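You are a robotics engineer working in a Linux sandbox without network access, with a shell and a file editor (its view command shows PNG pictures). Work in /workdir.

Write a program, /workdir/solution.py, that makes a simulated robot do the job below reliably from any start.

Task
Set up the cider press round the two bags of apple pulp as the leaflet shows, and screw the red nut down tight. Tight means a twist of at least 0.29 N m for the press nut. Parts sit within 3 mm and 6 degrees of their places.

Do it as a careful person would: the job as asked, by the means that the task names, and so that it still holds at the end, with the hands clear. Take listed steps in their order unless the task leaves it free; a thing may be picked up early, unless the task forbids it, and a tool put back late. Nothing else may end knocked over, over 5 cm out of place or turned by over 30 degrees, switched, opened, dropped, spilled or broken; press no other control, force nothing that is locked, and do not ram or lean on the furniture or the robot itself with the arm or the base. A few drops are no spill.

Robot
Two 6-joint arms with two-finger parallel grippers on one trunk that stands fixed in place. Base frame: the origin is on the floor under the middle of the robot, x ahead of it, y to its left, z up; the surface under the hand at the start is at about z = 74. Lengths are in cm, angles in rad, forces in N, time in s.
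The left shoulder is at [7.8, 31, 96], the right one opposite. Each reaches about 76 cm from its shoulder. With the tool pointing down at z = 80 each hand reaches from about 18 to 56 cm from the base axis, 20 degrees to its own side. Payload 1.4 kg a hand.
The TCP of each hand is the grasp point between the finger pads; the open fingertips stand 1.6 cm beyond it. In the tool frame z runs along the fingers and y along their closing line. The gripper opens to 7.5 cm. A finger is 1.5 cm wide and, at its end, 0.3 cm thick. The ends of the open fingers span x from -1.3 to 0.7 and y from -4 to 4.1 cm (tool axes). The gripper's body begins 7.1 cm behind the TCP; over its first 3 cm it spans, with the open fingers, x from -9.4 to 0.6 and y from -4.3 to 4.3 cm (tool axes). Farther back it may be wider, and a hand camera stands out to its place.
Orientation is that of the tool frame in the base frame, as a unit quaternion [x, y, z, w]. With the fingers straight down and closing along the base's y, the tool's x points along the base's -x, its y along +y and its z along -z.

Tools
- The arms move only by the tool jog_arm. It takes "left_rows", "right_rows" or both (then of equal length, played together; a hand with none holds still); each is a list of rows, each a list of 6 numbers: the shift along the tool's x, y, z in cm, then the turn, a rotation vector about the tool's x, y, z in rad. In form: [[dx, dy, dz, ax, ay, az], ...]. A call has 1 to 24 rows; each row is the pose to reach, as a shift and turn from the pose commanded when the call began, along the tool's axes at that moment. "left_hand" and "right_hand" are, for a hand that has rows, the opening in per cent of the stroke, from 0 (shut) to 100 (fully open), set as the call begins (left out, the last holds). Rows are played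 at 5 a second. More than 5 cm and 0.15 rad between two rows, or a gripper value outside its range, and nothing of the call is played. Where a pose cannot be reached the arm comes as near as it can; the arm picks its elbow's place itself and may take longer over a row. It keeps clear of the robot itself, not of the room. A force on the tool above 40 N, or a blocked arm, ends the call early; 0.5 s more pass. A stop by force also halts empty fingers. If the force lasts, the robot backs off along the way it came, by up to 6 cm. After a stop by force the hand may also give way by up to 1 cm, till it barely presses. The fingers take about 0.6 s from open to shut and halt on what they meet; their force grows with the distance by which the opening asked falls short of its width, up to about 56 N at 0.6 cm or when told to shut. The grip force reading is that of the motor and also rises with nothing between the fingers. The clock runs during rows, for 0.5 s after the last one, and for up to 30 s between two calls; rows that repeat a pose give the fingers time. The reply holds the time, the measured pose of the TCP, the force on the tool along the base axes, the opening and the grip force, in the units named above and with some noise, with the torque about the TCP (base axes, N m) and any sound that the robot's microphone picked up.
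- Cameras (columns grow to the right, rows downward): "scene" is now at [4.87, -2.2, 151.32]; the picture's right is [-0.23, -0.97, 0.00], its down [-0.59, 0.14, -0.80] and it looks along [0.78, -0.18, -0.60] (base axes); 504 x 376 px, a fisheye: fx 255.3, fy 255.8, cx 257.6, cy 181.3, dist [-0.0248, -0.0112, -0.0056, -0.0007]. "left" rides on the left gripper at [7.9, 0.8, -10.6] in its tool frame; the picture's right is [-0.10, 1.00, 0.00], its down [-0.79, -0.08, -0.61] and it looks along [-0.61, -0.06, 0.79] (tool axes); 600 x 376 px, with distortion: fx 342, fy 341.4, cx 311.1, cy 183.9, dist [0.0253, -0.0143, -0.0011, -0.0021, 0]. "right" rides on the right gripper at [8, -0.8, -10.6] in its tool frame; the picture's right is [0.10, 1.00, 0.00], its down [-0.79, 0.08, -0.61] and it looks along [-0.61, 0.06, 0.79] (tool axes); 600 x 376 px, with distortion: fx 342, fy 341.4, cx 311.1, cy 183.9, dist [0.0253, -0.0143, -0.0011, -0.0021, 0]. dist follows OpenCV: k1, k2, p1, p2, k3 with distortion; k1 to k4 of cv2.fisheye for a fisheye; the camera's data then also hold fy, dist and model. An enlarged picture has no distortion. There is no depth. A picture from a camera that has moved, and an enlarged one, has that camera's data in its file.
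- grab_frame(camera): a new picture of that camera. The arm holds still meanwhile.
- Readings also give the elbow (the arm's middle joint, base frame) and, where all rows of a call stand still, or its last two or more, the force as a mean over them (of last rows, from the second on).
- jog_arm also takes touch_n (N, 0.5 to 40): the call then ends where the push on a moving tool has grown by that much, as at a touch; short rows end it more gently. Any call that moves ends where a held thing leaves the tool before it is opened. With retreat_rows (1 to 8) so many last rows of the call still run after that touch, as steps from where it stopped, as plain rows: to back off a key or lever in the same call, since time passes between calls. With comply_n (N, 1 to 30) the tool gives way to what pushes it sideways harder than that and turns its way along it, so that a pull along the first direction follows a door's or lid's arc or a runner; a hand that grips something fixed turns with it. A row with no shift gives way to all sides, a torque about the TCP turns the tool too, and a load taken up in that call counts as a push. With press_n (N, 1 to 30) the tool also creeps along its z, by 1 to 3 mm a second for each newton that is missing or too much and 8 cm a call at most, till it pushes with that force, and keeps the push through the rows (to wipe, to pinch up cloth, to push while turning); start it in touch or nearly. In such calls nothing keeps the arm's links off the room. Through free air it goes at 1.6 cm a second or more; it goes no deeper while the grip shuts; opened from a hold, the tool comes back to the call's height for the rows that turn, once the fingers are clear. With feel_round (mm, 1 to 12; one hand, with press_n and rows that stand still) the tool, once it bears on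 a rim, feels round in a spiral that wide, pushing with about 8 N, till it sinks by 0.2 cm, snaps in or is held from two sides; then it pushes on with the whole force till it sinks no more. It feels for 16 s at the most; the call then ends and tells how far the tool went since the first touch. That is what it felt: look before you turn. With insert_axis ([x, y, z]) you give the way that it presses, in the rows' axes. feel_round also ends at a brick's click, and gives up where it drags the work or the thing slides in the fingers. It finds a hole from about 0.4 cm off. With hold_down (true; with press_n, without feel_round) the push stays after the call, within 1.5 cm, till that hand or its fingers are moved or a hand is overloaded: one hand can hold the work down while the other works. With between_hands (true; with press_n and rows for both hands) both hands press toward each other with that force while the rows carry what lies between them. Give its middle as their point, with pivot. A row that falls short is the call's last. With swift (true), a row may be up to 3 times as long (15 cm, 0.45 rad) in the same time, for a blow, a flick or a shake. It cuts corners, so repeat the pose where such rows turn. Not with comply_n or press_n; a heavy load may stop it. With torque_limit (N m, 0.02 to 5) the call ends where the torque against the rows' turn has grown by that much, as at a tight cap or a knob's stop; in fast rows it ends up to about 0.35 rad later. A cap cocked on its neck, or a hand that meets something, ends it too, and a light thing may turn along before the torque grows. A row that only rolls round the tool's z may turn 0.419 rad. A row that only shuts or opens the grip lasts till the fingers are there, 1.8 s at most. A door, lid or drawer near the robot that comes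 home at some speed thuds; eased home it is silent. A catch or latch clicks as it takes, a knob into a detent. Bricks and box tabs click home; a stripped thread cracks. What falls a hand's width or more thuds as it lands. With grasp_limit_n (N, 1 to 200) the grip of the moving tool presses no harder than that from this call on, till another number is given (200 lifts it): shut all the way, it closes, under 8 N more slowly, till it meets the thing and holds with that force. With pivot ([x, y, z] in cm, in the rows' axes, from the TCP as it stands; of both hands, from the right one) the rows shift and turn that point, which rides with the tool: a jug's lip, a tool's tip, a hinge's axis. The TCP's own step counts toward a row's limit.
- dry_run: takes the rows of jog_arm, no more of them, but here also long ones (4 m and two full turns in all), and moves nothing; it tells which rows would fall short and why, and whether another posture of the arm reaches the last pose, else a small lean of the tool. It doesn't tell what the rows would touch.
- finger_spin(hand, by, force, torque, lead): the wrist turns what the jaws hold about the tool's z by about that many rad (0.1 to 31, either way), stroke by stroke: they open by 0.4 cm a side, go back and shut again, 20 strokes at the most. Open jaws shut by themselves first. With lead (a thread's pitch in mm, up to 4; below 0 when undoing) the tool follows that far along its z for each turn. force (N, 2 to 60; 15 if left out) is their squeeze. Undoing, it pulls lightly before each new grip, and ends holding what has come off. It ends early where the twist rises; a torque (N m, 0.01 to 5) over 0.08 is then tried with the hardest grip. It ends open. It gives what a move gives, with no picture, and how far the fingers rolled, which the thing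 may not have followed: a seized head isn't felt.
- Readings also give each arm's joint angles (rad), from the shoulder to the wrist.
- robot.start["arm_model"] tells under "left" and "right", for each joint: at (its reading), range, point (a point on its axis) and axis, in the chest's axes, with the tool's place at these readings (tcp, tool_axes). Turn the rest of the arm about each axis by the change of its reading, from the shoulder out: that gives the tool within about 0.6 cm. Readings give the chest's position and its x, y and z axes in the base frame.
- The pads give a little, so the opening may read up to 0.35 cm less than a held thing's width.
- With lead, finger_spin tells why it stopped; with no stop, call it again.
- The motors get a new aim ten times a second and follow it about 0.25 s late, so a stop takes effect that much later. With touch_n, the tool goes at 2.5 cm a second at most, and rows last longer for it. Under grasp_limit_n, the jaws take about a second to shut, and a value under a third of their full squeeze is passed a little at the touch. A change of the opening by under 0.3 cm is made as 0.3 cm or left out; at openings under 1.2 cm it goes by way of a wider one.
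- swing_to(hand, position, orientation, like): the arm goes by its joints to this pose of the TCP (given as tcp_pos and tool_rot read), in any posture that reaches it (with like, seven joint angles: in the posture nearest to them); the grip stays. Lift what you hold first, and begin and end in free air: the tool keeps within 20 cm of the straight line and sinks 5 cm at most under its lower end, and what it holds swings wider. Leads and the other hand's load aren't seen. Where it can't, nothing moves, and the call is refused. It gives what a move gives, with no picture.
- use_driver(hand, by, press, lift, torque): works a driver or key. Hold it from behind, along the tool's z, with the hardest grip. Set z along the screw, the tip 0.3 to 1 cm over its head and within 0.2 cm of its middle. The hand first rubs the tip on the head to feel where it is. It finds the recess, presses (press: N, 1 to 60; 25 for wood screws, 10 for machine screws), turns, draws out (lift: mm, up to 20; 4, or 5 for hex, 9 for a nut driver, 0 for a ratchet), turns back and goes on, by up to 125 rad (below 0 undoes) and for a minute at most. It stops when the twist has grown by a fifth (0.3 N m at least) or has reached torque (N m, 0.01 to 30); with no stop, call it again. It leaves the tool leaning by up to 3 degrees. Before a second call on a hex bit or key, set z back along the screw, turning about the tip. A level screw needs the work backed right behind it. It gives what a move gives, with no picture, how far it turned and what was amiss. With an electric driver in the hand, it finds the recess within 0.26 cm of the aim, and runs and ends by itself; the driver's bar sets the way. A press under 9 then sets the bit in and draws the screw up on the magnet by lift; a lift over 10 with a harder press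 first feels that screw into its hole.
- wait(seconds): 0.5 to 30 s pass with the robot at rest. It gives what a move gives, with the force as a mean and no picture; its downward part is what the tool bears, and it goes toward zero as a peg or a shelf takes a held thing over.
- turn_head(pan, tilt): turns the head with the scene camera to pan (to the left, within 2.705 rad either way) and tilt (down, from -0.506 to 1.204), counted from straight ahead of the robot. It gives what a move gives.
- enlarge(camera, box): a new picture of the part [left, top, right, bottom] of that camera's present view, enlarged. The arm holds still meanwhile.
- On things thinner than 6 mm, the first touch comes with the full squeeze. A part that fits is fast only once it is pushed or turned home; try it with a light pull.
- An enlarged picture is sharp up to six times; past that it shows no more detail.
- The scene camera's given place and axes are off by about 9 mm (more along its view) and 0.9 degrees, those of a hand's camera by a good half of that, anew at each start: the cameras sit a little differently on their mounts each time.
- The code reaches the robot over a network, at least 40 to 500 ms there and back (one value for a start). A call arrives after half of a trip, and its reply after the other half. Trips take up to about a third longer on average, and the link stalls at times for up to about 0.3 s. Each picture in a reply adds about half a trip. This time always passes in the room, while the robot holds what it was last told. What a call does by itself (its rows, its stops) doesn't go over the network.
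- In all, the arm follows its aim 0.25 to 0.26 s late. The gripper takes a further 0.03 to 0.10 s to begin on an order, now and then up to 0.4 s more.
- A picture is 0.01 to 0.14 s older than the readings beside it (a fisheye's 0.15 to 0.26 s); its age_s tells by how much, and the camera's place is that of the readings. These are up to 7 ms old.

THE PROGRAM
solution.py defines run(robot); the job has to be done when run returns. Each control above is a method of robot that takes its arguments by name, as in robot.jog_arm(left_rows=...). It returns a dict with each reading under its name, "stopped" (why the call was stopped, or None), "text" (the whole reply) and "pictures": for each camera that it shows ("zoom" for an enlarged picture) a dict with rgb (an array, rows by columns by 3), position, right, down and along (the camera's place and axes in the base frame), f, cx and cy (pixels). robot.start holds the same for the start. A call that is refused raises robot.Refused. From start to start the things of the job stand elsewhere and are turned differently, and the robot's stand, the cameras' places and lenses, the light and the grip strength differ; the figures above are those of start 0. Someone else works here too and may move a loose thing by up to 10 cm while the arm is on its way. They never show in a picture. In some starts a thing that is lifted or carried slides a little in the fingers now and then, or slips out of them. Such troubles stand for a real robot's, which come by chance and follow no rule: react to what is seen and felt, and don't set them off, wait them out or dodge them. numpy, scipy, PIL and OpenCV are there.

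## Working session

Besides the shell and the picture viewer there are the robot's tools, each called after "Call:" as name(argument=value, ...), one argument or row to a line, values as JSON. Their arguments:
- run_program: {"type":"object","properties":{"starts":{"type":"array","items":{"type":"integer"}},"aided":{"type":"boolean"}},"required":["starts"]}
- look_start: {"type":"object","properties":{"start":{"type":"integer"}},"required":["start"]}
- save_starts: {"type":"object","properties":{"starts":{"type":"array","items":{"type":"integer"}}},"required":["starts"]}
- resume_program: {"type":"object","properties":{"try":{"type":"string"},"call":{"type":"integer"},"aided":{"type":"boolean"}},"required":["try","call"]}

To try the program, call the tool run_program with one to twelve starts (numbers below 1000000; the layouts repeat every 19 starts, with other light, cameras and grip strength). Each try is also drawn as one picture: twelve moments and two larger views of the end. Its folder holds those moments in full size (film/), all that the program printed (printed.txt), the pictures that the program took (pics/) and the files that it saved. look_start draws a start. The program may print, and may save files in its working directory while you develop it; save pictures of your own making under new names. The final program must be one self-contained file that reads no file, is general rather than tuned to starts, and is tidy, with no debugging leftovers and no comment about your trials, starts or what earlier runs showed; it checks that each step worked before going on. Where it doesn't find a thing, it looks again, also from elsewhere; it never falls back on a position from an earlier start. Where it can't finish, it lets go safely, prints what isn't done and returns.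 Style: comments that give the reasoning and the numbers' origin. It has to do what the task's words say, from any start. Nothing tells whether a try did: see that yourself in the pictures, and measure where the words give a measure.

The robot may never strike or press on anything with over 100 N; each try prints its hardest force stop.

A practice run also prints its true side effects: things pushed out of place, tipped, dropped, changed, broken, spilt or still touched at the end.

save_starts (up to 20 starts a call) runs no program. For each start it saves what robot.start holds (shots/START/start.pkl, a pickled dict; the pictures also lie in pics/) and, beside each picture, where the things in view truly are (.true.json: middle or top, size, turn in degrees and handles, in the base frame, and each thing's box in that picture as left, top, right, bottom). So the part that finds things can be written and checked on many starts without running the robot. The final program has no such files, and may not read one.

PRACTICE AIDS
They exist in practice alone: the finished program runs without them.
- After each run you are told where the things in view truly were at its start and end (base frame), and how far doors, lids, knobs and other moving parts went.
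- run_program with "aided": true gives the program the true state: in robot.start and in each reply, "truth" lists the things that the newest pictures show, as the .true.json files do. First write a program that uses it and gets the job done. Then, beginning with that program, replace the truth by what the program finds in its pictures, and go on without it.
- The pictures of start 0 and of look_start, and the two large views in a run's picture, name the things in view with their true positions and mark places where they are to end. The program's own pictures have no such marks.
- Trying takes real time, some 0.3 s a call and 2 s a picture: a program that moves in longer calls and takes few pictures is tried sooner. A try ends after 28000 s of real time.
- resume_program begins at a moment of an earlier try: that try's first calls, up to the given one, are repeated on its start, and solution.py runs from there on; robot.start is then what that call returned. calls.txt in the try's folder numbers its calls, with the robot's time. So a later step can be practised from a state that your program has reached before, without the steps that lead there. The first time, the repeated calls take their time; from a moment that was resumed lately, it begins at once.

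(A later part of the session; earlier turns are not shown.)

```bash
cd /workdir; sed -n 150,300p src/e_arm.py; cat src/f_plan.py
```

```text
        state = self.state if state is None else state
        return self.base(state) @ forward(self.side, q + self.offsets(q, state)) @ from_row(state[..., 18:])

    def joints_for(self, T):
        """The readings at which the tool truly is at T."""
        q = inverse(self.side, inv(self.base(self.state)) @ T @ inv(from_row(self.state[18:])))
        return q - self.offsets(q, self.state)

    def fade(self, distance, angle):
        keep = np.r_[np.ones(18), np.full(6, np.exp(-distance / 20 - angle / 0.8))]
        self.state = self.state * keep
        self.covariance = self.covariance * np.outer(keep, keep) + np.diag((1 - keep ** 2) * self.SIGMAS ** 2)

    def prior(self, q):
        """The covariance of the tool's pose, and how that pose follows the state."""
        J = to_row(inv(self.true_pose(q)) @ self.true_pose(q, self.state + 1e-5 * np.eye(24))).T / 1e-5
        return J @ self.covariance @ J.T + np.diag(np.r_[np.full(3, 0.03), np.full(3, 0.0015)] ** 2), J

    def learn(self, q, T, covariance):
        """Takes in a fit of the tool's pose that was made under this filter's prior."""
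        before, J = self.prior(q)
        gain = self.covariance @ J.T @ np.linalg.inv(before)
        self.covariance = self.covariance - gain @ (before - covariance) @ gain.T
        expected, start = self.true_pose(q), self.state
        wanted = J @ gain @ to_row(inv(expected) @ T)
        self.state = start + gain @ to_row(inv(expected) @ T)
        # A large first step isn't quite linear; the rest of it is made up.
        self.state += gain @ (wanted - to_row(inv(expected) @ self.true_pose(q)))


class Arm:
    """One arm: where its hand truly is, and moves to true poses."""

    def __init__(self, robot, name):
        self.robot, self.name, self.side = robot, name, 1 if name == "left" else -1
        self.errors, self.hand, self.held = Errors(self.side), Node(np.eye(4)), None
        self.fingers = [Node(np.eye(4), self.hand, FINGER_SHAPES[side]) for side in (1, -1)]
        self.parts = self.fingers + [Node(np.eye(4), self.hand, PALM_SHAPE)]
        self.read = None
        self.take_in(robot.start)
        self.mount = inv(self.read) @ camera_pose(robot.start["pictures"][name])    # as it is said to be
        self.camera = Node(self.mount, self.hand)
        self.aim = self.read            # the pose last commanded, from which rows count
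        self.adrift = True              # whether that pose is only guessed, as at the start and after a stop
        self.trim = np.zeros(6)         # what the command is ahead by, against friction and load
        self.intent = None              # the pose at which it is about to take or to leave a part
        self.shunned = []               # such poses at which something went wrong
        self.rest = self.errors.joints_for(tool_pose((22, 47 * self.side, 100), yaw=45 * self.side))

    def take_in(self, reply):
        def reading(key):
            return np.array(reply[f"{self.name}_{key}"], float)

        read = pose(Rotation.from_quat(reading("tool_rot")).as_matrix(), reading("tcp_pos"))
        if self.read is not None:
            self.errors.fade(*gap(self.read, read))
        self.read, self.q, self.reply = read, inverse(self.side, read), reply
        self.width, self.force, self.moment = float(reading("gripper_width")), reading("force"), reading("moment")
        self.hand.T = self.errors.true_pose(self.q)
        for finger, side in zip(self.fingers, (1, -1)):
            finger.T = shift(y=side * self.width / 2)

    def bulk(self):
        """The wrist and the links as bodies, roughly."""
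        joints = np.vstack([shoulder(self.side), apply(self.errors.base(self.errors.state), arm_points(self.side, self.q))])
        bodies = [Node(self.hand.T, shape=WRIST_SHAPE)]
        for a, b in zip(joints, joints[1:]):
            z, length = unit(b - a), np.linalg.norm(b - a)
            x = unit(np.cross(z, [0.1, 1, 0]))
            bodies.append(Node(pose(np.c_[x, np.cross(z, x), z], a),
                               shape=Shape().cylinder(4.5, -3, length + 3, rims=()).finish(length + 6)))
        return bodies

    def leeway(self, T, width):
        return slack(self.side, self.errors.joints_for(T), width)

    def command(self, q):
        T = forward(self.side, q)
        return pose(rot(self.trim[3:]) @ T[..., :3, :3], T[..., :3, 3] + self.trim[:3])

    def jog(self, poses, opening=None, **options):
        """Plays commanded poses as rows. A stop is Trouble, unless the options ask for stops."""
        if opening is not None:
            options[f"{self.name}_hand"] = float(np.clip(100 * opening / STROKE, 0, 100))
        rows = to_row(inv(self.aim) @ np.array(poses))
        self.take_in(self.robot.jog_arm(**{f"{self.name}_rows": rows.tolist()}, **options))
        stopped = self.reply["stopped"]
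        if "out of reach" in self.reply["text"]:
            self.aim, self.adrift = self.read, True
            raise Trouble(f"the {self.name} arm fell short")
        self.aim, self.adrift = (self.read, True) if stopped else (poses[-1], self.adrift)
        if stopped and not {"touch_n", "torque_limit", "press_n"} & set(options):
            raise Trouble(f"the {self.name} arm was stopped: {stopped}")

    def follow(self, path, speed=3.0, opening=None, **options):
        """Goes through joint angles at up to `speed` cm a row, easing in and out so that the arm doesn't swing."""
        corners = np.vstack([inverse(self.side, self.untrimmed_aim()), path])
        along = np.linspace(0, len(corners) - 1, 24 * len(corners))
        dense = np.column_stack([np.interp(along, np.arange(len(corners)), joint) for joint in corners.T])
        T = forward(self.side, dense)
        distance, angle = gap(T[:-1], T[1:])
        effort = np.r_[0, np.cumsum(np.maximum(distance / speed, angle / min(0.11, 0.06 * speed)) + 1e-9)]
        marks = np.linspace(0, effort[-1], int(effort[-1] / 17) + 2)
        for first, last in zip(marks, marks[1:]):
            count = int(last - first + min(5, 1.5 + 1.5 * np.sqrt((last - first) * speed)))
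            pace = np.minimum(np.minimum(np.arange(count) + 0.5, count - np.arange(count) - 0.5), 4)
            at = first + (last - first) * np.cumsum(pace) / pace.sum()
            rows = self.command(np.column_stack([np.interp(at, effort, joint) for joint in dense.T]))
            self.jog(rows, opening, **options)
            opening = None
            if self.reply["stopped"]:
                break

    def swing_home(self):
        """Of all moves, only this one names its pose outright; so it makes the commanded pose known again."""
        home = forward(self.side, self.rest)
        self.take_in(self.robot.swing_to(hand=self.name, position=home[:3, 3].tolist(),
                                         orientation=Rotation.from_matrix(home[:3, :3]).as_quat().tolist(),
                                         like=self.reply[f"{self.name}_joint angles"]))
        self.aim, self.adrift, self.trim = home, False, np.zeros(6)

    def untrimmed_aim(self):
        return pose(rot(-self.trim[3:]) @ self.aim[:3, :3], self.aim[:3, 3] - self.trim[:3])

    def move(self, T, speed=0.8):
        """A straight move to a true pose."""
        distance, angle = gap(self.hand.T, T)
        count = int(distance / 1.5 + angle / 0.1) + 1
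        path = self.errors.joints_for(between(self.hand.T, T, (np.arange(count) + 1) / count))
        if slack(self.side, path, self.width).min() < -0.03:
            raise Trouble(f"the {self.name} arm can't reach there")
        self.follow(path, speed)

    def miss(self, T, point):
        """What the hand lacks to T: the shift of a point of it and the turn, along the world's axes."""
        return np.r_[(T - self.hand.T)[:3] @ np.r_[point, 1], rot_vector(T[:3, :3] @ self.hand.T[:3, :3].T)]

    def settle(self, T, within=0.1, point=PAD, tries=5):
        """Trims the command until a point of the hand is where it would be at T; heights count half."""
        for _ in range(tries):
            miss = self.miss(T, point)
            askew = np.linalg.norm(miss[3:]) > 0.017
            if np.linalg.norm(miss[:3] * [1, 1, 0.5]) < within and not askew:
                break
            self.trim += self.miss(T, np.zeros(3)) if askew else np.r_[miss[:3], 0, 0, 0]
            self.trim = self.trim.clip(-np.repeat([2.0, 0.08], 3), np.repeat([2.0, 0.08], 3))
            self.follow([self.errors.joints_for(T)], 0.4)

    def grip(self, opening):
        self.jog([self.aim], opening)


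# --------------------------------------------------------------------------
# Planning: which hand takes a part how, and by which way it goes
# --------------------------------------------------------------------------

FAR = 3.0       # clearances beyond this are all as good
GAPE = 1.5      # by how much the fingers open wider than what they are to take
LET_GO = 0.7    # and than what they let go of, at the least
SKEW_GAPE = 0.03    # and wider for each degree that they stand askew
AWKWARD = 10    # the cost from which a plan leaves hardly any room for errors
RANDOM = np.random.default_rng(0)   # one stream for all plans, so that a second try goes another way
# The plate on which the arms stand juts out over the table.
BASE_PLATE = Node(np.eye(4), shape=Shape().box((-20, -40, 70), (15, 40, 85), edges=None).finish(120))


def clearance(arm, T, width, bodies, load=None):
    """For each tool pose, the least gap between the bodies and the arm with its load."""
    balls = gripper_balls(width)
    if load:
        points = apply(load.T, load.kind.points)
        balls = np.vstack([balls, np.c_[points, np.zeros(len(points))]])
    elbow, forearm, wrist = np.moveaxis(arm_points(arm.side, inverse(arm.side, T)), 1, 0)
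    links = np.stack([wrist] + [forearm + k * (elbow - forearm) for k in (0, 0.15, 0.3, 0.5)], 1)
    points = np.concatenate([apply(T, balls[:, :3]), links], 1).reshape(-1, 3)
    radii = np.tile(np.r_[balls[:, 3], np.full(5, 4.5)], len(T))
    # Only the fingertips may come close to the table, as trays have rims and holders.
    gaps = points[:, 2] - radii - TABLE - np.where(radii > 0.45, 1.6, 0)
    for body in bodies:
        corners = apply(body.world, body.shape.corners)
        for group, radius in ((radii <= 1, 1), (radii > 1, 4.5)):
            near = in_box(points, corners.min(0) - FAR - radius, corners.max(0) + FAR + radius)
            near = near[group[near]]
            found = body.shape.distance(apply(inv(body.world), points[near]), FAR + radius)
            gaps[near] = np.minimum(gaps[near], found - radii[near])
    # The camera on its stalk can also meet the arm's own forearm.
    camera = T[:, :3] @ np.r_[CAMERA_BALL[:3], 1]
    own = np.linalg.norm(links[:, 1:] - camera[:, None], axis=-1).min(1) - 7.5
    return np.minimum(np.minimum(gaps.reshape(len(T), -1).min(1), 3 * own), FAR)


def backed_off(T, distance):
    """The tool drawn back, half along its fingers and half upward."""
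    return pose(T[..., :3, :3], T[..., :3, 3] + distance * unit(EZ - T[..., :3, 2]))


def raised(T, height):
    return shift(z=height) @ T


def stand_off(kind):
    """How far back the fingertips are well clear of a part that they are to take."""
    return 5.5 if kind in (BAG, STAVE) else 4.5


class Grips:
    """Ways in which one arm may hold a part: the tool's poses on it, the widths, and what each costs so far.

    skew: by how many degrees the fingers close askew on it.
    """

    def __init__(self, arm, T, widths, costs, skew=0):
        good = np.flatnonzero(np.isfinite(costs))
        good = good[np.argsort(costs[good])]
        self.arm, self.T, self.widths, self.costs, self.skew = arm, T[good], widths[good], costs[good], skew

    def plus(self, costs):
        return Grips(self.arm, self.T, self.widths, self.costs + costs, self.skew)

    def only(self, index):
        return Grips(self.arm, self.T[index], self.widths[index], self.costs[index], self.skew)

    def few(self, count=14):
        """The cheapest of each attitude."""
        attitudes = np.rint(self.T[:, :3, 1:3].reshape(-1, 6) * 8) + 0.0
        return self.only(np.sort(np.unique(attitudes, axis=0, return_index=True)[1])[:count])

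    @property
    def cost(self):
        return self.costs.min(initial=np.inf)


def all_grips(arm, kind, skew=0):
    """Fingers that close askew turn the part, or hold it by two edges; that serves where nothing else reaches."""
    if not skew:
        return Grips(arm, kind.grips, kind.widths, kind.costs)
    pads = kind.grips @ shift(*PAD)
    turns = rot(rad(skew) * np.r_[np.eye(3), -np.eye(3)])[:, None]
    T = pose(turns @ pads[:, :3, :3], pads[:, :3, 3]) @ shift(*-PAD)
    costs = np.where(dot(T[..., :3, 1], pads[:, :3, 1]) < 0.999, kind.costs, np.inf)
    return Grips(arm, T.reshape(-1, 4, 4), np.tile(kind.widths + SKEW_GAPE * skew, 6), costs.ravel(), skew)


def present_grip(arm):
    return Grips(arm, inv(arm.held.T)[None], np.array([arm.width]), np.zeros(1))


def strain(arm, ways, widths):
    """The cost of ways (lists of tool poses) for the joints: they like room, and a tool that hangs down."""
    room = arm.leeway(ways, np.reshape(widths, (-1, 1))).min(1)
    lean = np.degrees(np.arccos(-ways[:, 0, 2, 2].clip(-1, 1)))
    # A grip never comes out quite as planned, so the limits are eased once the part is in the hand.
    cost = 6 * np.maximum(0.3 - room, 0) + 200 * np.maximum(0.05 - room, 0) + (lean / 45) ** 2
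    for T in arm.shunned:
        distance, angle = gap(T, ways[:, 0])
        cost += 4 * np.exp(-(distance / 3) ** 2 - (angle / 0.4) ** 2)
    return np.where(room > (0.0 if arm.held else 0.02), cost, np.inf)


def rate(arm, ways, widths, bodies, graze=0.0):
    """The cost of each way with the gaps that it leaves; infinite where it can't be gone."""
    cost = strain(arm, ways, widths) if len(ways) else np.zeros(0)
    for width in np.unique(widths):
        chosen = np.flatnonzero(np.isfinite(cost) & (widths == width))
        if len(chosen):
            free = clearance(arm, ways[chosen].reshape(-1, 4, 4), width, bodies).reshape(len(chosen), -1).min(1)
            cost[chosen] += np.where(free + graze > (-0.3 if arm.held else -0.1),
                                     3 * np.maximum(0.8 - free, 0) + 30 * np.maximum(0.1 - graze - free, 0), np.inf)
    return cost


def pick_costs(grips, thing, bodies):
    """The cost of taking a thing where it lies, by each of the grips."""
    T = thing.world @ grips.T
    cost, down = np.full(len(T), np.inf), T[:, 2, 2] < -0.25
    if down.any():
        ways = [backed_off(T[down], k * stand_off(thing.kind)) for k in (0, 0.25, 0.6, 1)] + [raised(T[down], 3)]
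        cost[down] = rate(grips.arm, np.stack(ways, 1), np.minimum(grips.widths[down] + GAPE, STROKE), bodies)
    return cost


def way_to(place, T):
    """The tool's poses on the way into a place and out again; T is its pose in the place's frame."""
    way_in = [place.world @ shift(*offset) @ T for offset in place.way_in]
    seated = place.world @ shift(z=place.drop) @ T
    halves = [(a + b) / 2 for a, b in zip(way_in, way_in[1:] + [seated])]
    return np.stack([seated] + way_in + halves + [backed_off(seated, k * stand_off(place.kind)) for k in (0.4, 1)], -3)


def put_costs(grips, place, bodies):
    """The cost of setting a part into a place, for each of the turns that will do and each grip."""
    T = place.turns[:, None] @ grips.T
    down = (place.world @ T)[..., 2, 2] < -0.25
    costs = np.full(down.shape, np.inf)
    if down.any():
        # A round part has the same few poses over and over; each is rated once.
        widths = np.broadcast_to(grips.widths, down.shape)[down]
        _, first, same = np.unique(np.c_[T[down].reshape(-1, 16), widths].round(3) + 0.0, axis=0,
                                   return_index=True, return_inverse=True)
        costs[down] = rate(grips.arm, way_to(place, T[down][first]), widths[first] + LET_GO, bodies,
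                           place.graze)[same.ravel()]
    return costs


def resting_place(bench, thing, holds, onward=None):
    """A bare spot to which one of the holds can bring a thing, and from which an onward grip can take it.

    Returns the cost, that hold and the place. Spots are first ranked by the joints' strain alone, which is quick.
    """
    kind, bodies = thing.kind, bench.obstacles(thing)
    spots = bench.ground().spots(thing)
    spots = spots[RANDOM.permutation(len(spots))[:900]]
    holds, onward = [grips.few() for grips in holds], [grips.few() for grips in onward or []]
    turns = kind.alike[::1 + len(kind.alike) // 7]

    def rough(options):
        best = np.full(len(spots), np.inf)
        for grips in options:
            T = (turns[:, None] @ grips.T).reshape(-1, 4, 4)
            for grip, width, cost in zip(T, *np.tile([grips.widths, grips.costs], len(turns))):
                if len(spots) and (spots[0] @ grip)[2, 2] < -0.25:
                    ways = np.stack([spots @ grip, raised(spots @ grip, 4)], 1)
                    best = np.minimum(best, cost + strain(grips.arm, ways, width + GAPE))
        return best

    # A spot hard by other things would leave no room for the hand.
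    points = apply(spots, kind.points[::4])
    room = np.min([body.shape.distance(apply(inv(body.world), points.reshape(-1, 3)), 6.0) for body in bodies],
                  axis=0).reshape(points.shape[:2]).min(1)
    estimates = rough(holds) + (rough(onward) if onward else 0) + np.where(room > 1, 0.4 * (6 - room), np.inf)
    best = np.inf, None, None
    for count, k in enumerate(np.argsort(estimates)[:120]):
        if not np.isfinite(estimates[k]) or (count > 15 and best[0] < estimates[k] + 3):
            break
        place = Place(kind, spots[k], ((0, 0, 2.6), (0, 0, 0.9)))
        hold = min((grips.plus(put_costs(grips, place, bodies).min(0)) for grips in holds), key=lambda g: g.cost)
        cost = hold.cost + 0.4 * (6 - room[k])
        if onward and cost < best[0]:
            cost += min(grips.plus(pick_costs(grips, Node(spots[k] @ turn, kind=kind), bodies)).cost
                        for grips in onward for turn in turns)
        if cost < best[0]:
            best = cost, hold, place
    return best


def plan(bench, place, things):
    """How to get one of the things into a place, or nearer to that: the cost, the thing, its grips, and where it goes."""
    bodies = bench.obstacles()
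    held = [arm for arm in bench.arms if arm.held]
    onward = [grips.plus(put_costs(grips, place, bench.obstacles(*things[:len(things) == 1])).min(0))
              for grips in (all_grips(arm, place.kind) for arm in bench.arms)]
    if held:
        grips = present_grip(held[0])
        direct = [(held[0].held, grips.plus(put_costs(grips, place, bodies).min(0)))]
    else:
        direct = [(thing, grips.plus(pick_costs(grips, thing, bodies)))
                  for thing in things for grips in onward]
    thing, grips = min(direct, key=lambda option: option[1].cost)
    best = grips.cost, thing, grips, place
    # If one hand can't do it in one go, or only barely, the part is set down on the way and taken anew.
    for skew in (0,) if held else (0, 15, 30, 45):
        if best[0] < (np.inf if skew else AWKWARD):
            break
        holds = {thing: [present_grip(held[0])] if held else
                 [grips.plus(pick_costs(grips, thing, bodies))
                  for grips in (all_grips(arm, place.kind, skew) for arm in bench.arms)] for thing in things}
        for thing in sorted(holds, key=lambda thing: min(grips.cost for grips in holds[thing]))[:2]:
            if any(len(grips.T) for grips in holds[thing]):
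                cost, grips, spot = resting_place(bench, thing, holds[thing], onward)
                if cost + 1 < best[0]:
                    best = cost + 1, thing, grips, spot
    return best


def way_up(arm, q, width, bodies):
    """Joint angles that lead straight up from these until the hand and its load are in the clear."""
    heights = np.arange(0, 12.1, 1.0)
    T = np.array([raised(arm.errors.true_pose(q), height) for height in heights])
    path, room = arm.errors.joints_for(T), clearance(arm, T, width, bodies, arm.held)
    barred = (room < min(room[0] - 0.1, 0.4)) | (slack(arm.side, path, width) < min(slack(arm.side, q, width) - 0.01, 0.05))
    merit = np.where(np.cumsum(barred) > 0, -np.inf, np.minimum(room, 2.2) - 0.07 * heights)
    return np.r_[[q], path[1:merit.argmax() + 1]]


def find_path(arm, start, goal, width, bodies):
    """Joint angles that lead from start to goal: a tree grows from each, over random poses, until they meet."""
    end_poses = arm.errors.true_pose(np.array([start, goal]))
    end_room = clearance(arm, end_poses, width, bodies, arm.held)
    least_slack = min(slack(arm.side, np.array([start, goal]), width).min() - 0.01, 0.05)

    def free(q):
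        # Fast moves stray by a centimetre, hence the margin; less will do near the slow ends.
        T = arm.errors.true_pose(q)
        distance, angle = gap(T[:, None], end_poses)
        needed = (end_room - 0.15 + 0.15 * (distance + 8 * angle)).min(1).clip(max=margin)
        return (clearance(arm, T, width, bodies, arm.held) > needed) & (slack(arm.side, q, width) > least_slack)

    def length(a, b):
        return np.linalg.norm((a - b) * [40, 40, 30, 18, 18, 10], axis=-1)     # each joint's usual lever

    def passable(a, b):
        count = int(length(a, b) / 1.3) + 2
        q = a + np.outer(np.arange(1, count) / count, b - a)
        return free(q[(count - 2) % 6 // 2::6]).all() and free(q).all()

    def shortened(route):
        if len(route) < 3:
            return route
        last = next(k for k in range(len(route) - 1, 0, -1) if k == 1 or passable(route[0], route[k]))
        return route[:1] + shortened(route[last:])

    for margin, count in ((1.8, 80), (1.2, 250), (0.6, 500)):
        if passable(start, goal):
            return np.array([goal])
        T = arm.errors.true_pose(start + np.outer(RANDOM.uniform(-0.3, 1.3, count).clip(0, 1), goal - start))
        wander = RANDOM.normal(size=(count, 6)) * [6, 6, 3, 0.2, 0.2, 0.3] * np.linspace(0.1, 2 / margin, count)[:, None]
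        T = pose(rot(wander[:, 3:]) @ T[:, :3, :3], T[:, :3, 3] + wander[:, :3] + np.outer(RANDOM.uniform(0, 13, count), EZ))
        upward = np.array([raised(end, height) for height in (3, 6, 9, 12) for end in end_poses])
        nodes = arm.errors.joints_for(np.r_[upward, T])
        nodes = nodes[slack(arm.side, nodes, width) > 0.05]
        trees = [[start]], [[goal]]     # each holds the routes from its root
        for node in nodes[free(nodes)] if len(nodes) else []:
            joined = []
            for tree in trees:
                nearest = sorted(tree, key=lambda route: length(route[-1], node))[:2]
                route = next((route for route in nearest if passable(route[-1], node)), None)
                if route:
                    tree.append(route + [node])
                    joined.append(route)
            if len(joined) == 2:
                return np.array(shortened(joined[0] + [node] + joined[1][::-1])[1:])
    raise Trouble(f"no free way for the {arm.name} arm")
```

```bash
cd /workdir; cat src/g_bench.py src/i_job.py
```

```text
# --------------------------------------------------------------------------
# What is where: kept up to date from the scene camera and the hands' cameras
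# --------------------------------------------------------------------------

class Bench:
    """The robot and the things before it. The world is the scene camera's, levelled on the pan."""

    def __init__(self, robot):
        self.robot = robot
        self.arms = [Arm(robot, "left"), Arm(robot, "right")]
        self.eye = self.view = self.fence = self.area = None
        self.pan = Node(np.eye(4), kind=PAN)
        self.things, self.phantoms = [], []
        self.changed = True     # whether anything was moved since the last panorama

    def obstacles(self, *ignored):
        known = [BASE_PLATE] + ([self.fence, self.pan] + self.things if self.fence else [])
        return [body for body in known if body not in ignored + tuple(arm.held for arm in self.arms)]

    def travel(self, arm, q, opening=None):
        """Takes an arm to joint angles by a free way, after the other has made room."""
        for other in self.arms:
            if other is not arm and q is not arm.rest:
                self.park(other)
        width = arm.width if opening is None else max(arm.width, opening)
        bodies = self.obstacles()
        up, down = (way_up(arm, end, width, bodies) for end in (arm.q, q))
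        across = find_path(arm, up[-1], down[-1], width, bodies)
        if len(up) > 1:
            arm.follow(up[1:], 1.5)
        arm.trim = arm.trim * (arm.held is not None) * np.r_[EZ, 0, 0, 0]
        for corner in across:
            arm.follow([corner], opening=opening)
        if len(down) > 1:
            arm.settle(arm.errors.true_pose(down[-1]), 0.3)
            arm.follow(down[-2::-1], 1.2)

    def park(self, arm):
        if np.abs(arm.q - arm.rest).max() > 0.1:
            self.travel(arm, arm.rest)
        if arm.adrift:
            arm.swing_home()

    def zoom(self, centre, half):
        """An enlargement of the scene camera's view, about these tangents of the viewing angles."""
        box = fisheye_box(self.robot.start["pictures"]["scene"], centre - half, centre + half)
        return self.robot.enlarge(camera="scene", box=box)["pictures"]["zoom"]

    def panorama(self):
        """The whole table in eight enlargements, with both arms out of the way."""
        for arm in self.arms:
            self.park(arm)
        if self.eye is None:
            self.robot.turn_head(pan=0.0, tilt=1.0)
        tiles = [self.zoom(np.array(centre), 0.225) for centre in itertools.product((-0.6, -0.2, 0.2, 0.6), (-0.2, 0.22))]
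        picture = stitch(tiles, (-0.81, -0.41), (0.81, 0.43))
        self.eye = self.eye or Node(camera_pose(picture))
        self.view, self.changed = View(picture, self.eye), False
        return self.view

    def ground(self):
        view = self.panorama() if self.changed else self.view
        return Ground(view, self.obstacles(), self.area)

    def survey(self):
        """Checks every known thing against a new panorama, and looks for those that are missing."""
        view = self.panorama()
        self.relocate_pan(view)
        for thing in self.loose():
            others = [body for body in [self.pan] + self.things if body is not thing]
            probe = Node(thing.world, kind=thing.kind)
            share, count = agreement([settle(view, probe, others, spread((0.15, 0.15, 0), (0, 0, 2), probe.T))])
            if thing.quality < SURE or (count > 25 and share < 0.5):
                self.things.remove(thing)
        finder = Finder(view, [self.pan] + self.things, self.phantoms)
        self.things += finder.accept(SURE)
        self.fence = find_fence(view, self.pan, self.things)
        if self.area is None:
            # The table reaches at least as far as the parts on it do, and the trays a little farther.
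            points = np.vstack([apply(thing.world, thing.kind.points)[:, :2] for thing in [self.pan] + self.things])
            self.area = np.array([points.min(0) - 2, points.max(0) + 2])
            self.area[0, 0] = table_edge(view, self.pan, points[:, 0].min()) + 1
        self.things += finder.accept(LIKELY, self.on_table)
        self.things += Finder(view, [self.pan] + self.things, self.phantoms, True).accept(LIKELY, self.on_table)

    def on_table(self, thing):
        x, y = thing.T[:2, 3]
        return x > self.area[0, 0] - 3 and self.area[0, 1] - 12 < y < self.area[1, 1] + 12 \
            and self.fence.shape.distance(thing.T[None, :3, 3])[0] > 0

    def complete(self):
        return len(self.things) == sum(kind.count for kind in KINDS)

    def hunt(self):
        """Looks from the hands' cameras, at each tray and before and behind the pan, for what the head doesn't see."""
        for (ahead, aside, turn), arm in itertools.product(((0, 30, -30), (0, 38, 30), (16, 8, 0), (-10, 8, 0)), self.arms):
            if self.complete() or any(arm.held for arm in self.arms):
                break
            picture = self.peer(arm, self.pan.T[:3, 3] + [ahead, aside * arm.side, 3], STROKE, turn * arm.side, 0, 0)
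            view = picture and View(picture, arm.camera)
            if view and self.look(arm, [view])[1] > 0.55:
                for fallen in (False, True):
                    self.things += Finder(view, [self.pan] + self.things, self.phantoms, fallen).accept(SURE, self.on_table)

    def loose(self, kind=None):
        """The things that are neither in the press nor in a hand."""
        return [thing for thing in self.things if thing.parent is None and kind in (None, thing.kind)]

    def relocate_pan(self, view):
        start, first = self.pan.T, self.pan.doubt is None
        if not first:
            outline = settle(view, self.pan, self.things, spread((0.3, 0.3, 0), (0, 0, 1.5)))
            if agreement([outline])[0] > 0.7:
                return face_pan(view, self.pan, self.things)
        if not find_pan(view, self.pan, self.things, level_camera=first):
            self.pan.T = start
            raise Trouble("the pan isn't to be seen")
        self.pan.doubt = spread((0.04, 0.04, 0), (0, 0, 0.15))

    def grab(self, arm, thing=None):
        """A view of the hand's camera; and one of a thing from the head, as the first hardly tells its distance."""
        views = [View(self.robot.grab_frame(camera=arm.name)["pictures"][arm.name], arm.camera)]
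        if thing:
            seen = (inv(self.eye.T) @ thing.world)[:3, 3]
            views.append(View(self.zoom(seen[:2] / seen[2], 0.17), self.eye))
        return views

    def look(self, arm, views, focus=None, prior=None):
        """Fits the hand's pose, and one thing's within a prior, to the views.

        Returns the share of that thing's outline which is found, and the same for all the rest.
        """
        bodies = [self.pan] + self.things + arm.parts
        eye = arm.camera.world[:3, 3]
        around = [body for body in [self.pan] + self.things
                  if body is not focus and np.linalg.norm(body.world[:3, 3] - eye) < 45]
        priors = {arm.hand: root(arm.errors.prior(arm.q)[0]), **{body: body.doubt for body in around}}
        if focus:
            priors[focus] = focus.doubt if prior is None else prior
        means = {node: node.T for node in priors}

        def outlines(things, views):
            return [Outline(view, thing, bodies + arm.bulk() * (view.camera is self.eye))
                    for view in views for thing in things]

        for scale in (1, 0.35) if np.abs(priors[arm.hand][3:]).max() > 0.015 else (1,):
            search(outlines(around, views[:1]), arm.hand, scale * priors[arm.hand], 800)
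        for scale in (1, 0.3) if focus else ():
            search(outlines([focus], views), focus, scale * priors[focus], 800)
        own, others = outlines([focus] * bool(focus), views), outlines(around, views[:1])
        covariances = refine(own + others + outlines(arm.fingers + around, views[1:]), priors, means)
        # The arm's bulk is only roughly known, so what the head fails to see doesn't count against the thing.
        share = max(share * min(count / 20, 1) for share, count in (agreement(own), agreement(own[:1])))
        rest, count = agreement(others)
        rest = rest if count > 40 else share
        self.note(arm, views, focus, share, rest, means, covariances)
        if rest > 0.55:
            arm.errors.learn(arm.q, arm.hand.T, covariances[arm.hand])
        arm.hand.T = arm.errors.true_pose(arm.q)
        for node in around + [focus] * bool(focus):
            if node is focus and share > 0.55:
                node.doubt = root(2 * covariances[node])
            elif node is not self.pan or rest <= 0.55:
                node.T = means[node]
        return share, rest

    def choose(self, arm, views, thing, guesses, prior):
        """Fits a thing from each of several guesses, and leaves it where most of its outline is found."""
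        bodies, fits = [self.pan] + self.things + arm.parts, []
        for thing.T in guesses:
            for scale in (1, 0.3):
                outlines = [Outline(view, thing, bodies + arm.bulk() * (view.camera is self.eye)) for view in views]
                search(outlines, thing, scale * prior(thing.T), 300)
            refine(outlines, {thing: prior(thing.T)})
            share, count = agreement(outlines)
            fits.append(((share - 0.5) * np.sqrt(count), thing.T))
        thing.T = max(fits, key=lambda fit: fit[0])[1]

    def note(self, *args):
        pass

    def peer(self, arm, target, opening, turn, pitch, roll):
        """A picture of a point from the hand's camera, at about these angles; None where the arm can't get there."""
        heading = np.degrees(np.arctan2(*(target - shoulder(arm.side))[1::-1]))
        # The point is to lie some 30 cm before the camera, in the part of the picture above the fingers.
        T = np.array([tool_pose(target, heading + turn, pitch + more, roll) @ shift(5, 0, -back)
                      for more in (0, 12, 24, 36) for back in (24, 21, 18)])
        good = (arm.leeway(T, STROKE) > 0.12) & (clearance(arm, T, STROKE, self.obstacles()) >= FAR)
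        if not good.any():
            return None
        self.travel(arm, arm.errors.joints_for(T[good.argmax()]), opening)
        arm.take_in(self.robot.wait(seconds=0.7))
        return self.robot.grab_frame(camera=arm.name)["pictures"][arm.name]

    def calibrate(self, arm):
        """Learns the arm's errors from views of the pan, and the camera's mount from its own fingers."""
        shots = []
        for opening_and_angles in ((2.5, 0, 30, 0), (5.0, 25, 12, 15), (3.5, -25, 20, -15)):
            picture = self.peer(arm, self.pan.T[:3, 3] + 4 * EZ, *opening_and_angles)
            if picture:
                shots.append((picture, arm.width))
                self.fit_mount(arm, shots)
                self.look(arm, [View(picture, arm.camera)])

    def fit_mount(self, arm, shots):
        hand = Node(np.eye(4))
        camera, prior = Node(arm.camera.T, hand), spread(0.45, 0.3)
        rigs = [(View(picture, camera), [Node(shift(y=side * width / 2), hand, FINGER_SHAPES[side]) for side in (1, -1)])
                for picture, width in shots]

        def outlines():
            return [Outline(view, finger, fingers) for view, fingers in rigs for finger in fingers]

        for scale in (1.1, 0.6, 0.2) if len(shots) == 1 else (0.2,):
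            search(outlines(), camera, scale * prior)
        refine(outlines(), {camera: prior}, {camera: arm.mount})
        arm.camera.T = camera.T


# --------------------------------------------------------------------------
# The job
# --------------------------------------------------------------------------

TRIES = 5       # for each part


class Job:
    """Works through the leaflet. After any trouble it takes stock and goes on from what it then sees."""

    def __init__(self, robot):
        self.bench = Bench(robot)
        self.steps = leaflet_steps(self.bench.pan)
        self.calibrated, self.tight, self.draws = False, False, 0

    def do(self):
        self.persist(self.prepare)
        for step in self.steps:
            # The far places come first, as the hand has to reach over the near ones.
            for place in sorted(step, key=lambda place: -place.world[0, 3]):
                self.persist(self.fill, place)
        self.persist(self.tighten)

    def persist(self, action, *arguments):
        for tries_left in range(TRIES - 1, -1, -1):
            try:
                if tries_left < TRIES - 1:
                    self.recover()
                return action(*arguments)
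            except (Trouble, self.bench.robot.Refused) as trouble:
                print(f"Trouble: {trouble}")
                if not tries_left:
                    raise

    def recover(self):
        bench = self.bench
        for arm in bench.arms:
            if arm.intent is not None:
                arm.shunned.append(arm.intent)
            arm.intent = None
            if arm.held and arm.width < arm.held.kind.widths.min() - 0.6:
                bench.things.remove(arm.held)   # it has slipped out; the survey looks for it
                arm.held = None
        bench.survey()
        if self.calibrated:
            bench.hunt()

    def prepare(self):
        bench = self.bench
        if not self.calibrated:
            bench.survey()
            for arm in bench.arms:
                bench.calibrate(arm)
            self.calibrated = True
        bench.hunt()    # a part that isn't known would be run into

    def fill(self, place):
        """Gets a part into a place, by way of a resting place if need be, and puts it right if it sits off."""
        bench = self.bench
        for _ in range(10):
            if place.thing:
                distance, angle = place.error(place.thing)
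                print("  placed", place.kind.name, "%.2f cm %.1f deg" % (distance, np.degrees(angle)))
                if place.filled():
                    return
                place.leeway += 0.04
            held = [arm.held for arm in bench.arms if arm.held]
            things = held or [place.thing] * bool(place.thing) or bench.loose(place.kind)
            if not things:
                raise Trouble(f"a {place.kind.name} is missing")
            cost, thing, grips, goal = plan(bench, place, things)
            # A far pan leaves room before it to pass the bags from hand to hand; all else needs it near.
            if not held and self.draws < 3 and way_to_draw(bench) > 1.5 and (place.kind is not BAG or cost > AWKWARD):
                self.draws += 1
                draw_pan_near(bench)
                continue
            if not np.isfinite(cost):
                raise Trouble(f"no hand can bring a {place.kind.name} to its place")
            print("plan", place.kind.name, grips.arm.name, "%.1f %.1f" % (cost, grips.cost), grips.skew, thing.world[:3, 3], "->", goal.world[:3, 3], goal is place)
            if thing.quality < SURE and bench.changed:
                bench.survey()      # with fewer things in the way, a doubtful one shows better
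                continue
            if not held:
                nearly = goal is place and not place.led and place.error(thing)[0] < NEARLY - 0.3
                pick(bench, thing, grips, place.drop if nearly else 3.0)
                place.thing = None
                if grips.skew:
                    check_hold(bench, grips.arm, askew=True)
                    continue
            put(bench, grips.arm, goal)
        raise Trouble(f"the {place.kind.name} doesn't get into its place")

    def tighten(self):
        nut = self.steps[-1][0].thing
        for _ in range(40):
            angle, stopped = turn_nut(self.bench, nut)
            print("stroke %.2f" % angle, stopped, nut.T[:3, 3])
            if stopped and angle < 0.3:
                self.tight = True
                return
        raise Trouble("the nut doesn't get tight")

    def leave(self, arm):
        """Empties a hand and takes it out of the way."""
        bench = self.bench
        if arm.held:
            spot = resting_place(bench, arm.held, [present_grip(arm)])[2]
            if spot:
                put(bench, arm, spot)
            else:
                set_down(bench, arm)
        bench.park(arm)

    def undone(self):
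        kinds = [place.kind.name for step in self.steps for place in step if not place.filled()]
        return [f"{kinds.count(name)} x {name} not in place" for name in dict.fromkeys(kinds)] \
            + ["the nut isn't tight"] * (not self.tight)


def run(robot):
    job = Job(robot)
    try:
        job.do()
    except (Trouble, robot.Refused) as trouble:
        print(f"Giving up: {trouble}")
    for arm in sorted(job.bench.arms, key=lambda arm: arm.held is None):
        try:
            job.leave(arm)
        except (Trouble, robot.Refused) as trouble:
            print(f"Trouble: {trouble}")
            if arm.held:
                set_down(job.bench, arm)
    print("Not done: " + "; ".join(job.undone()) if job.undone() else "The press is set up and the nut is tight.")
```

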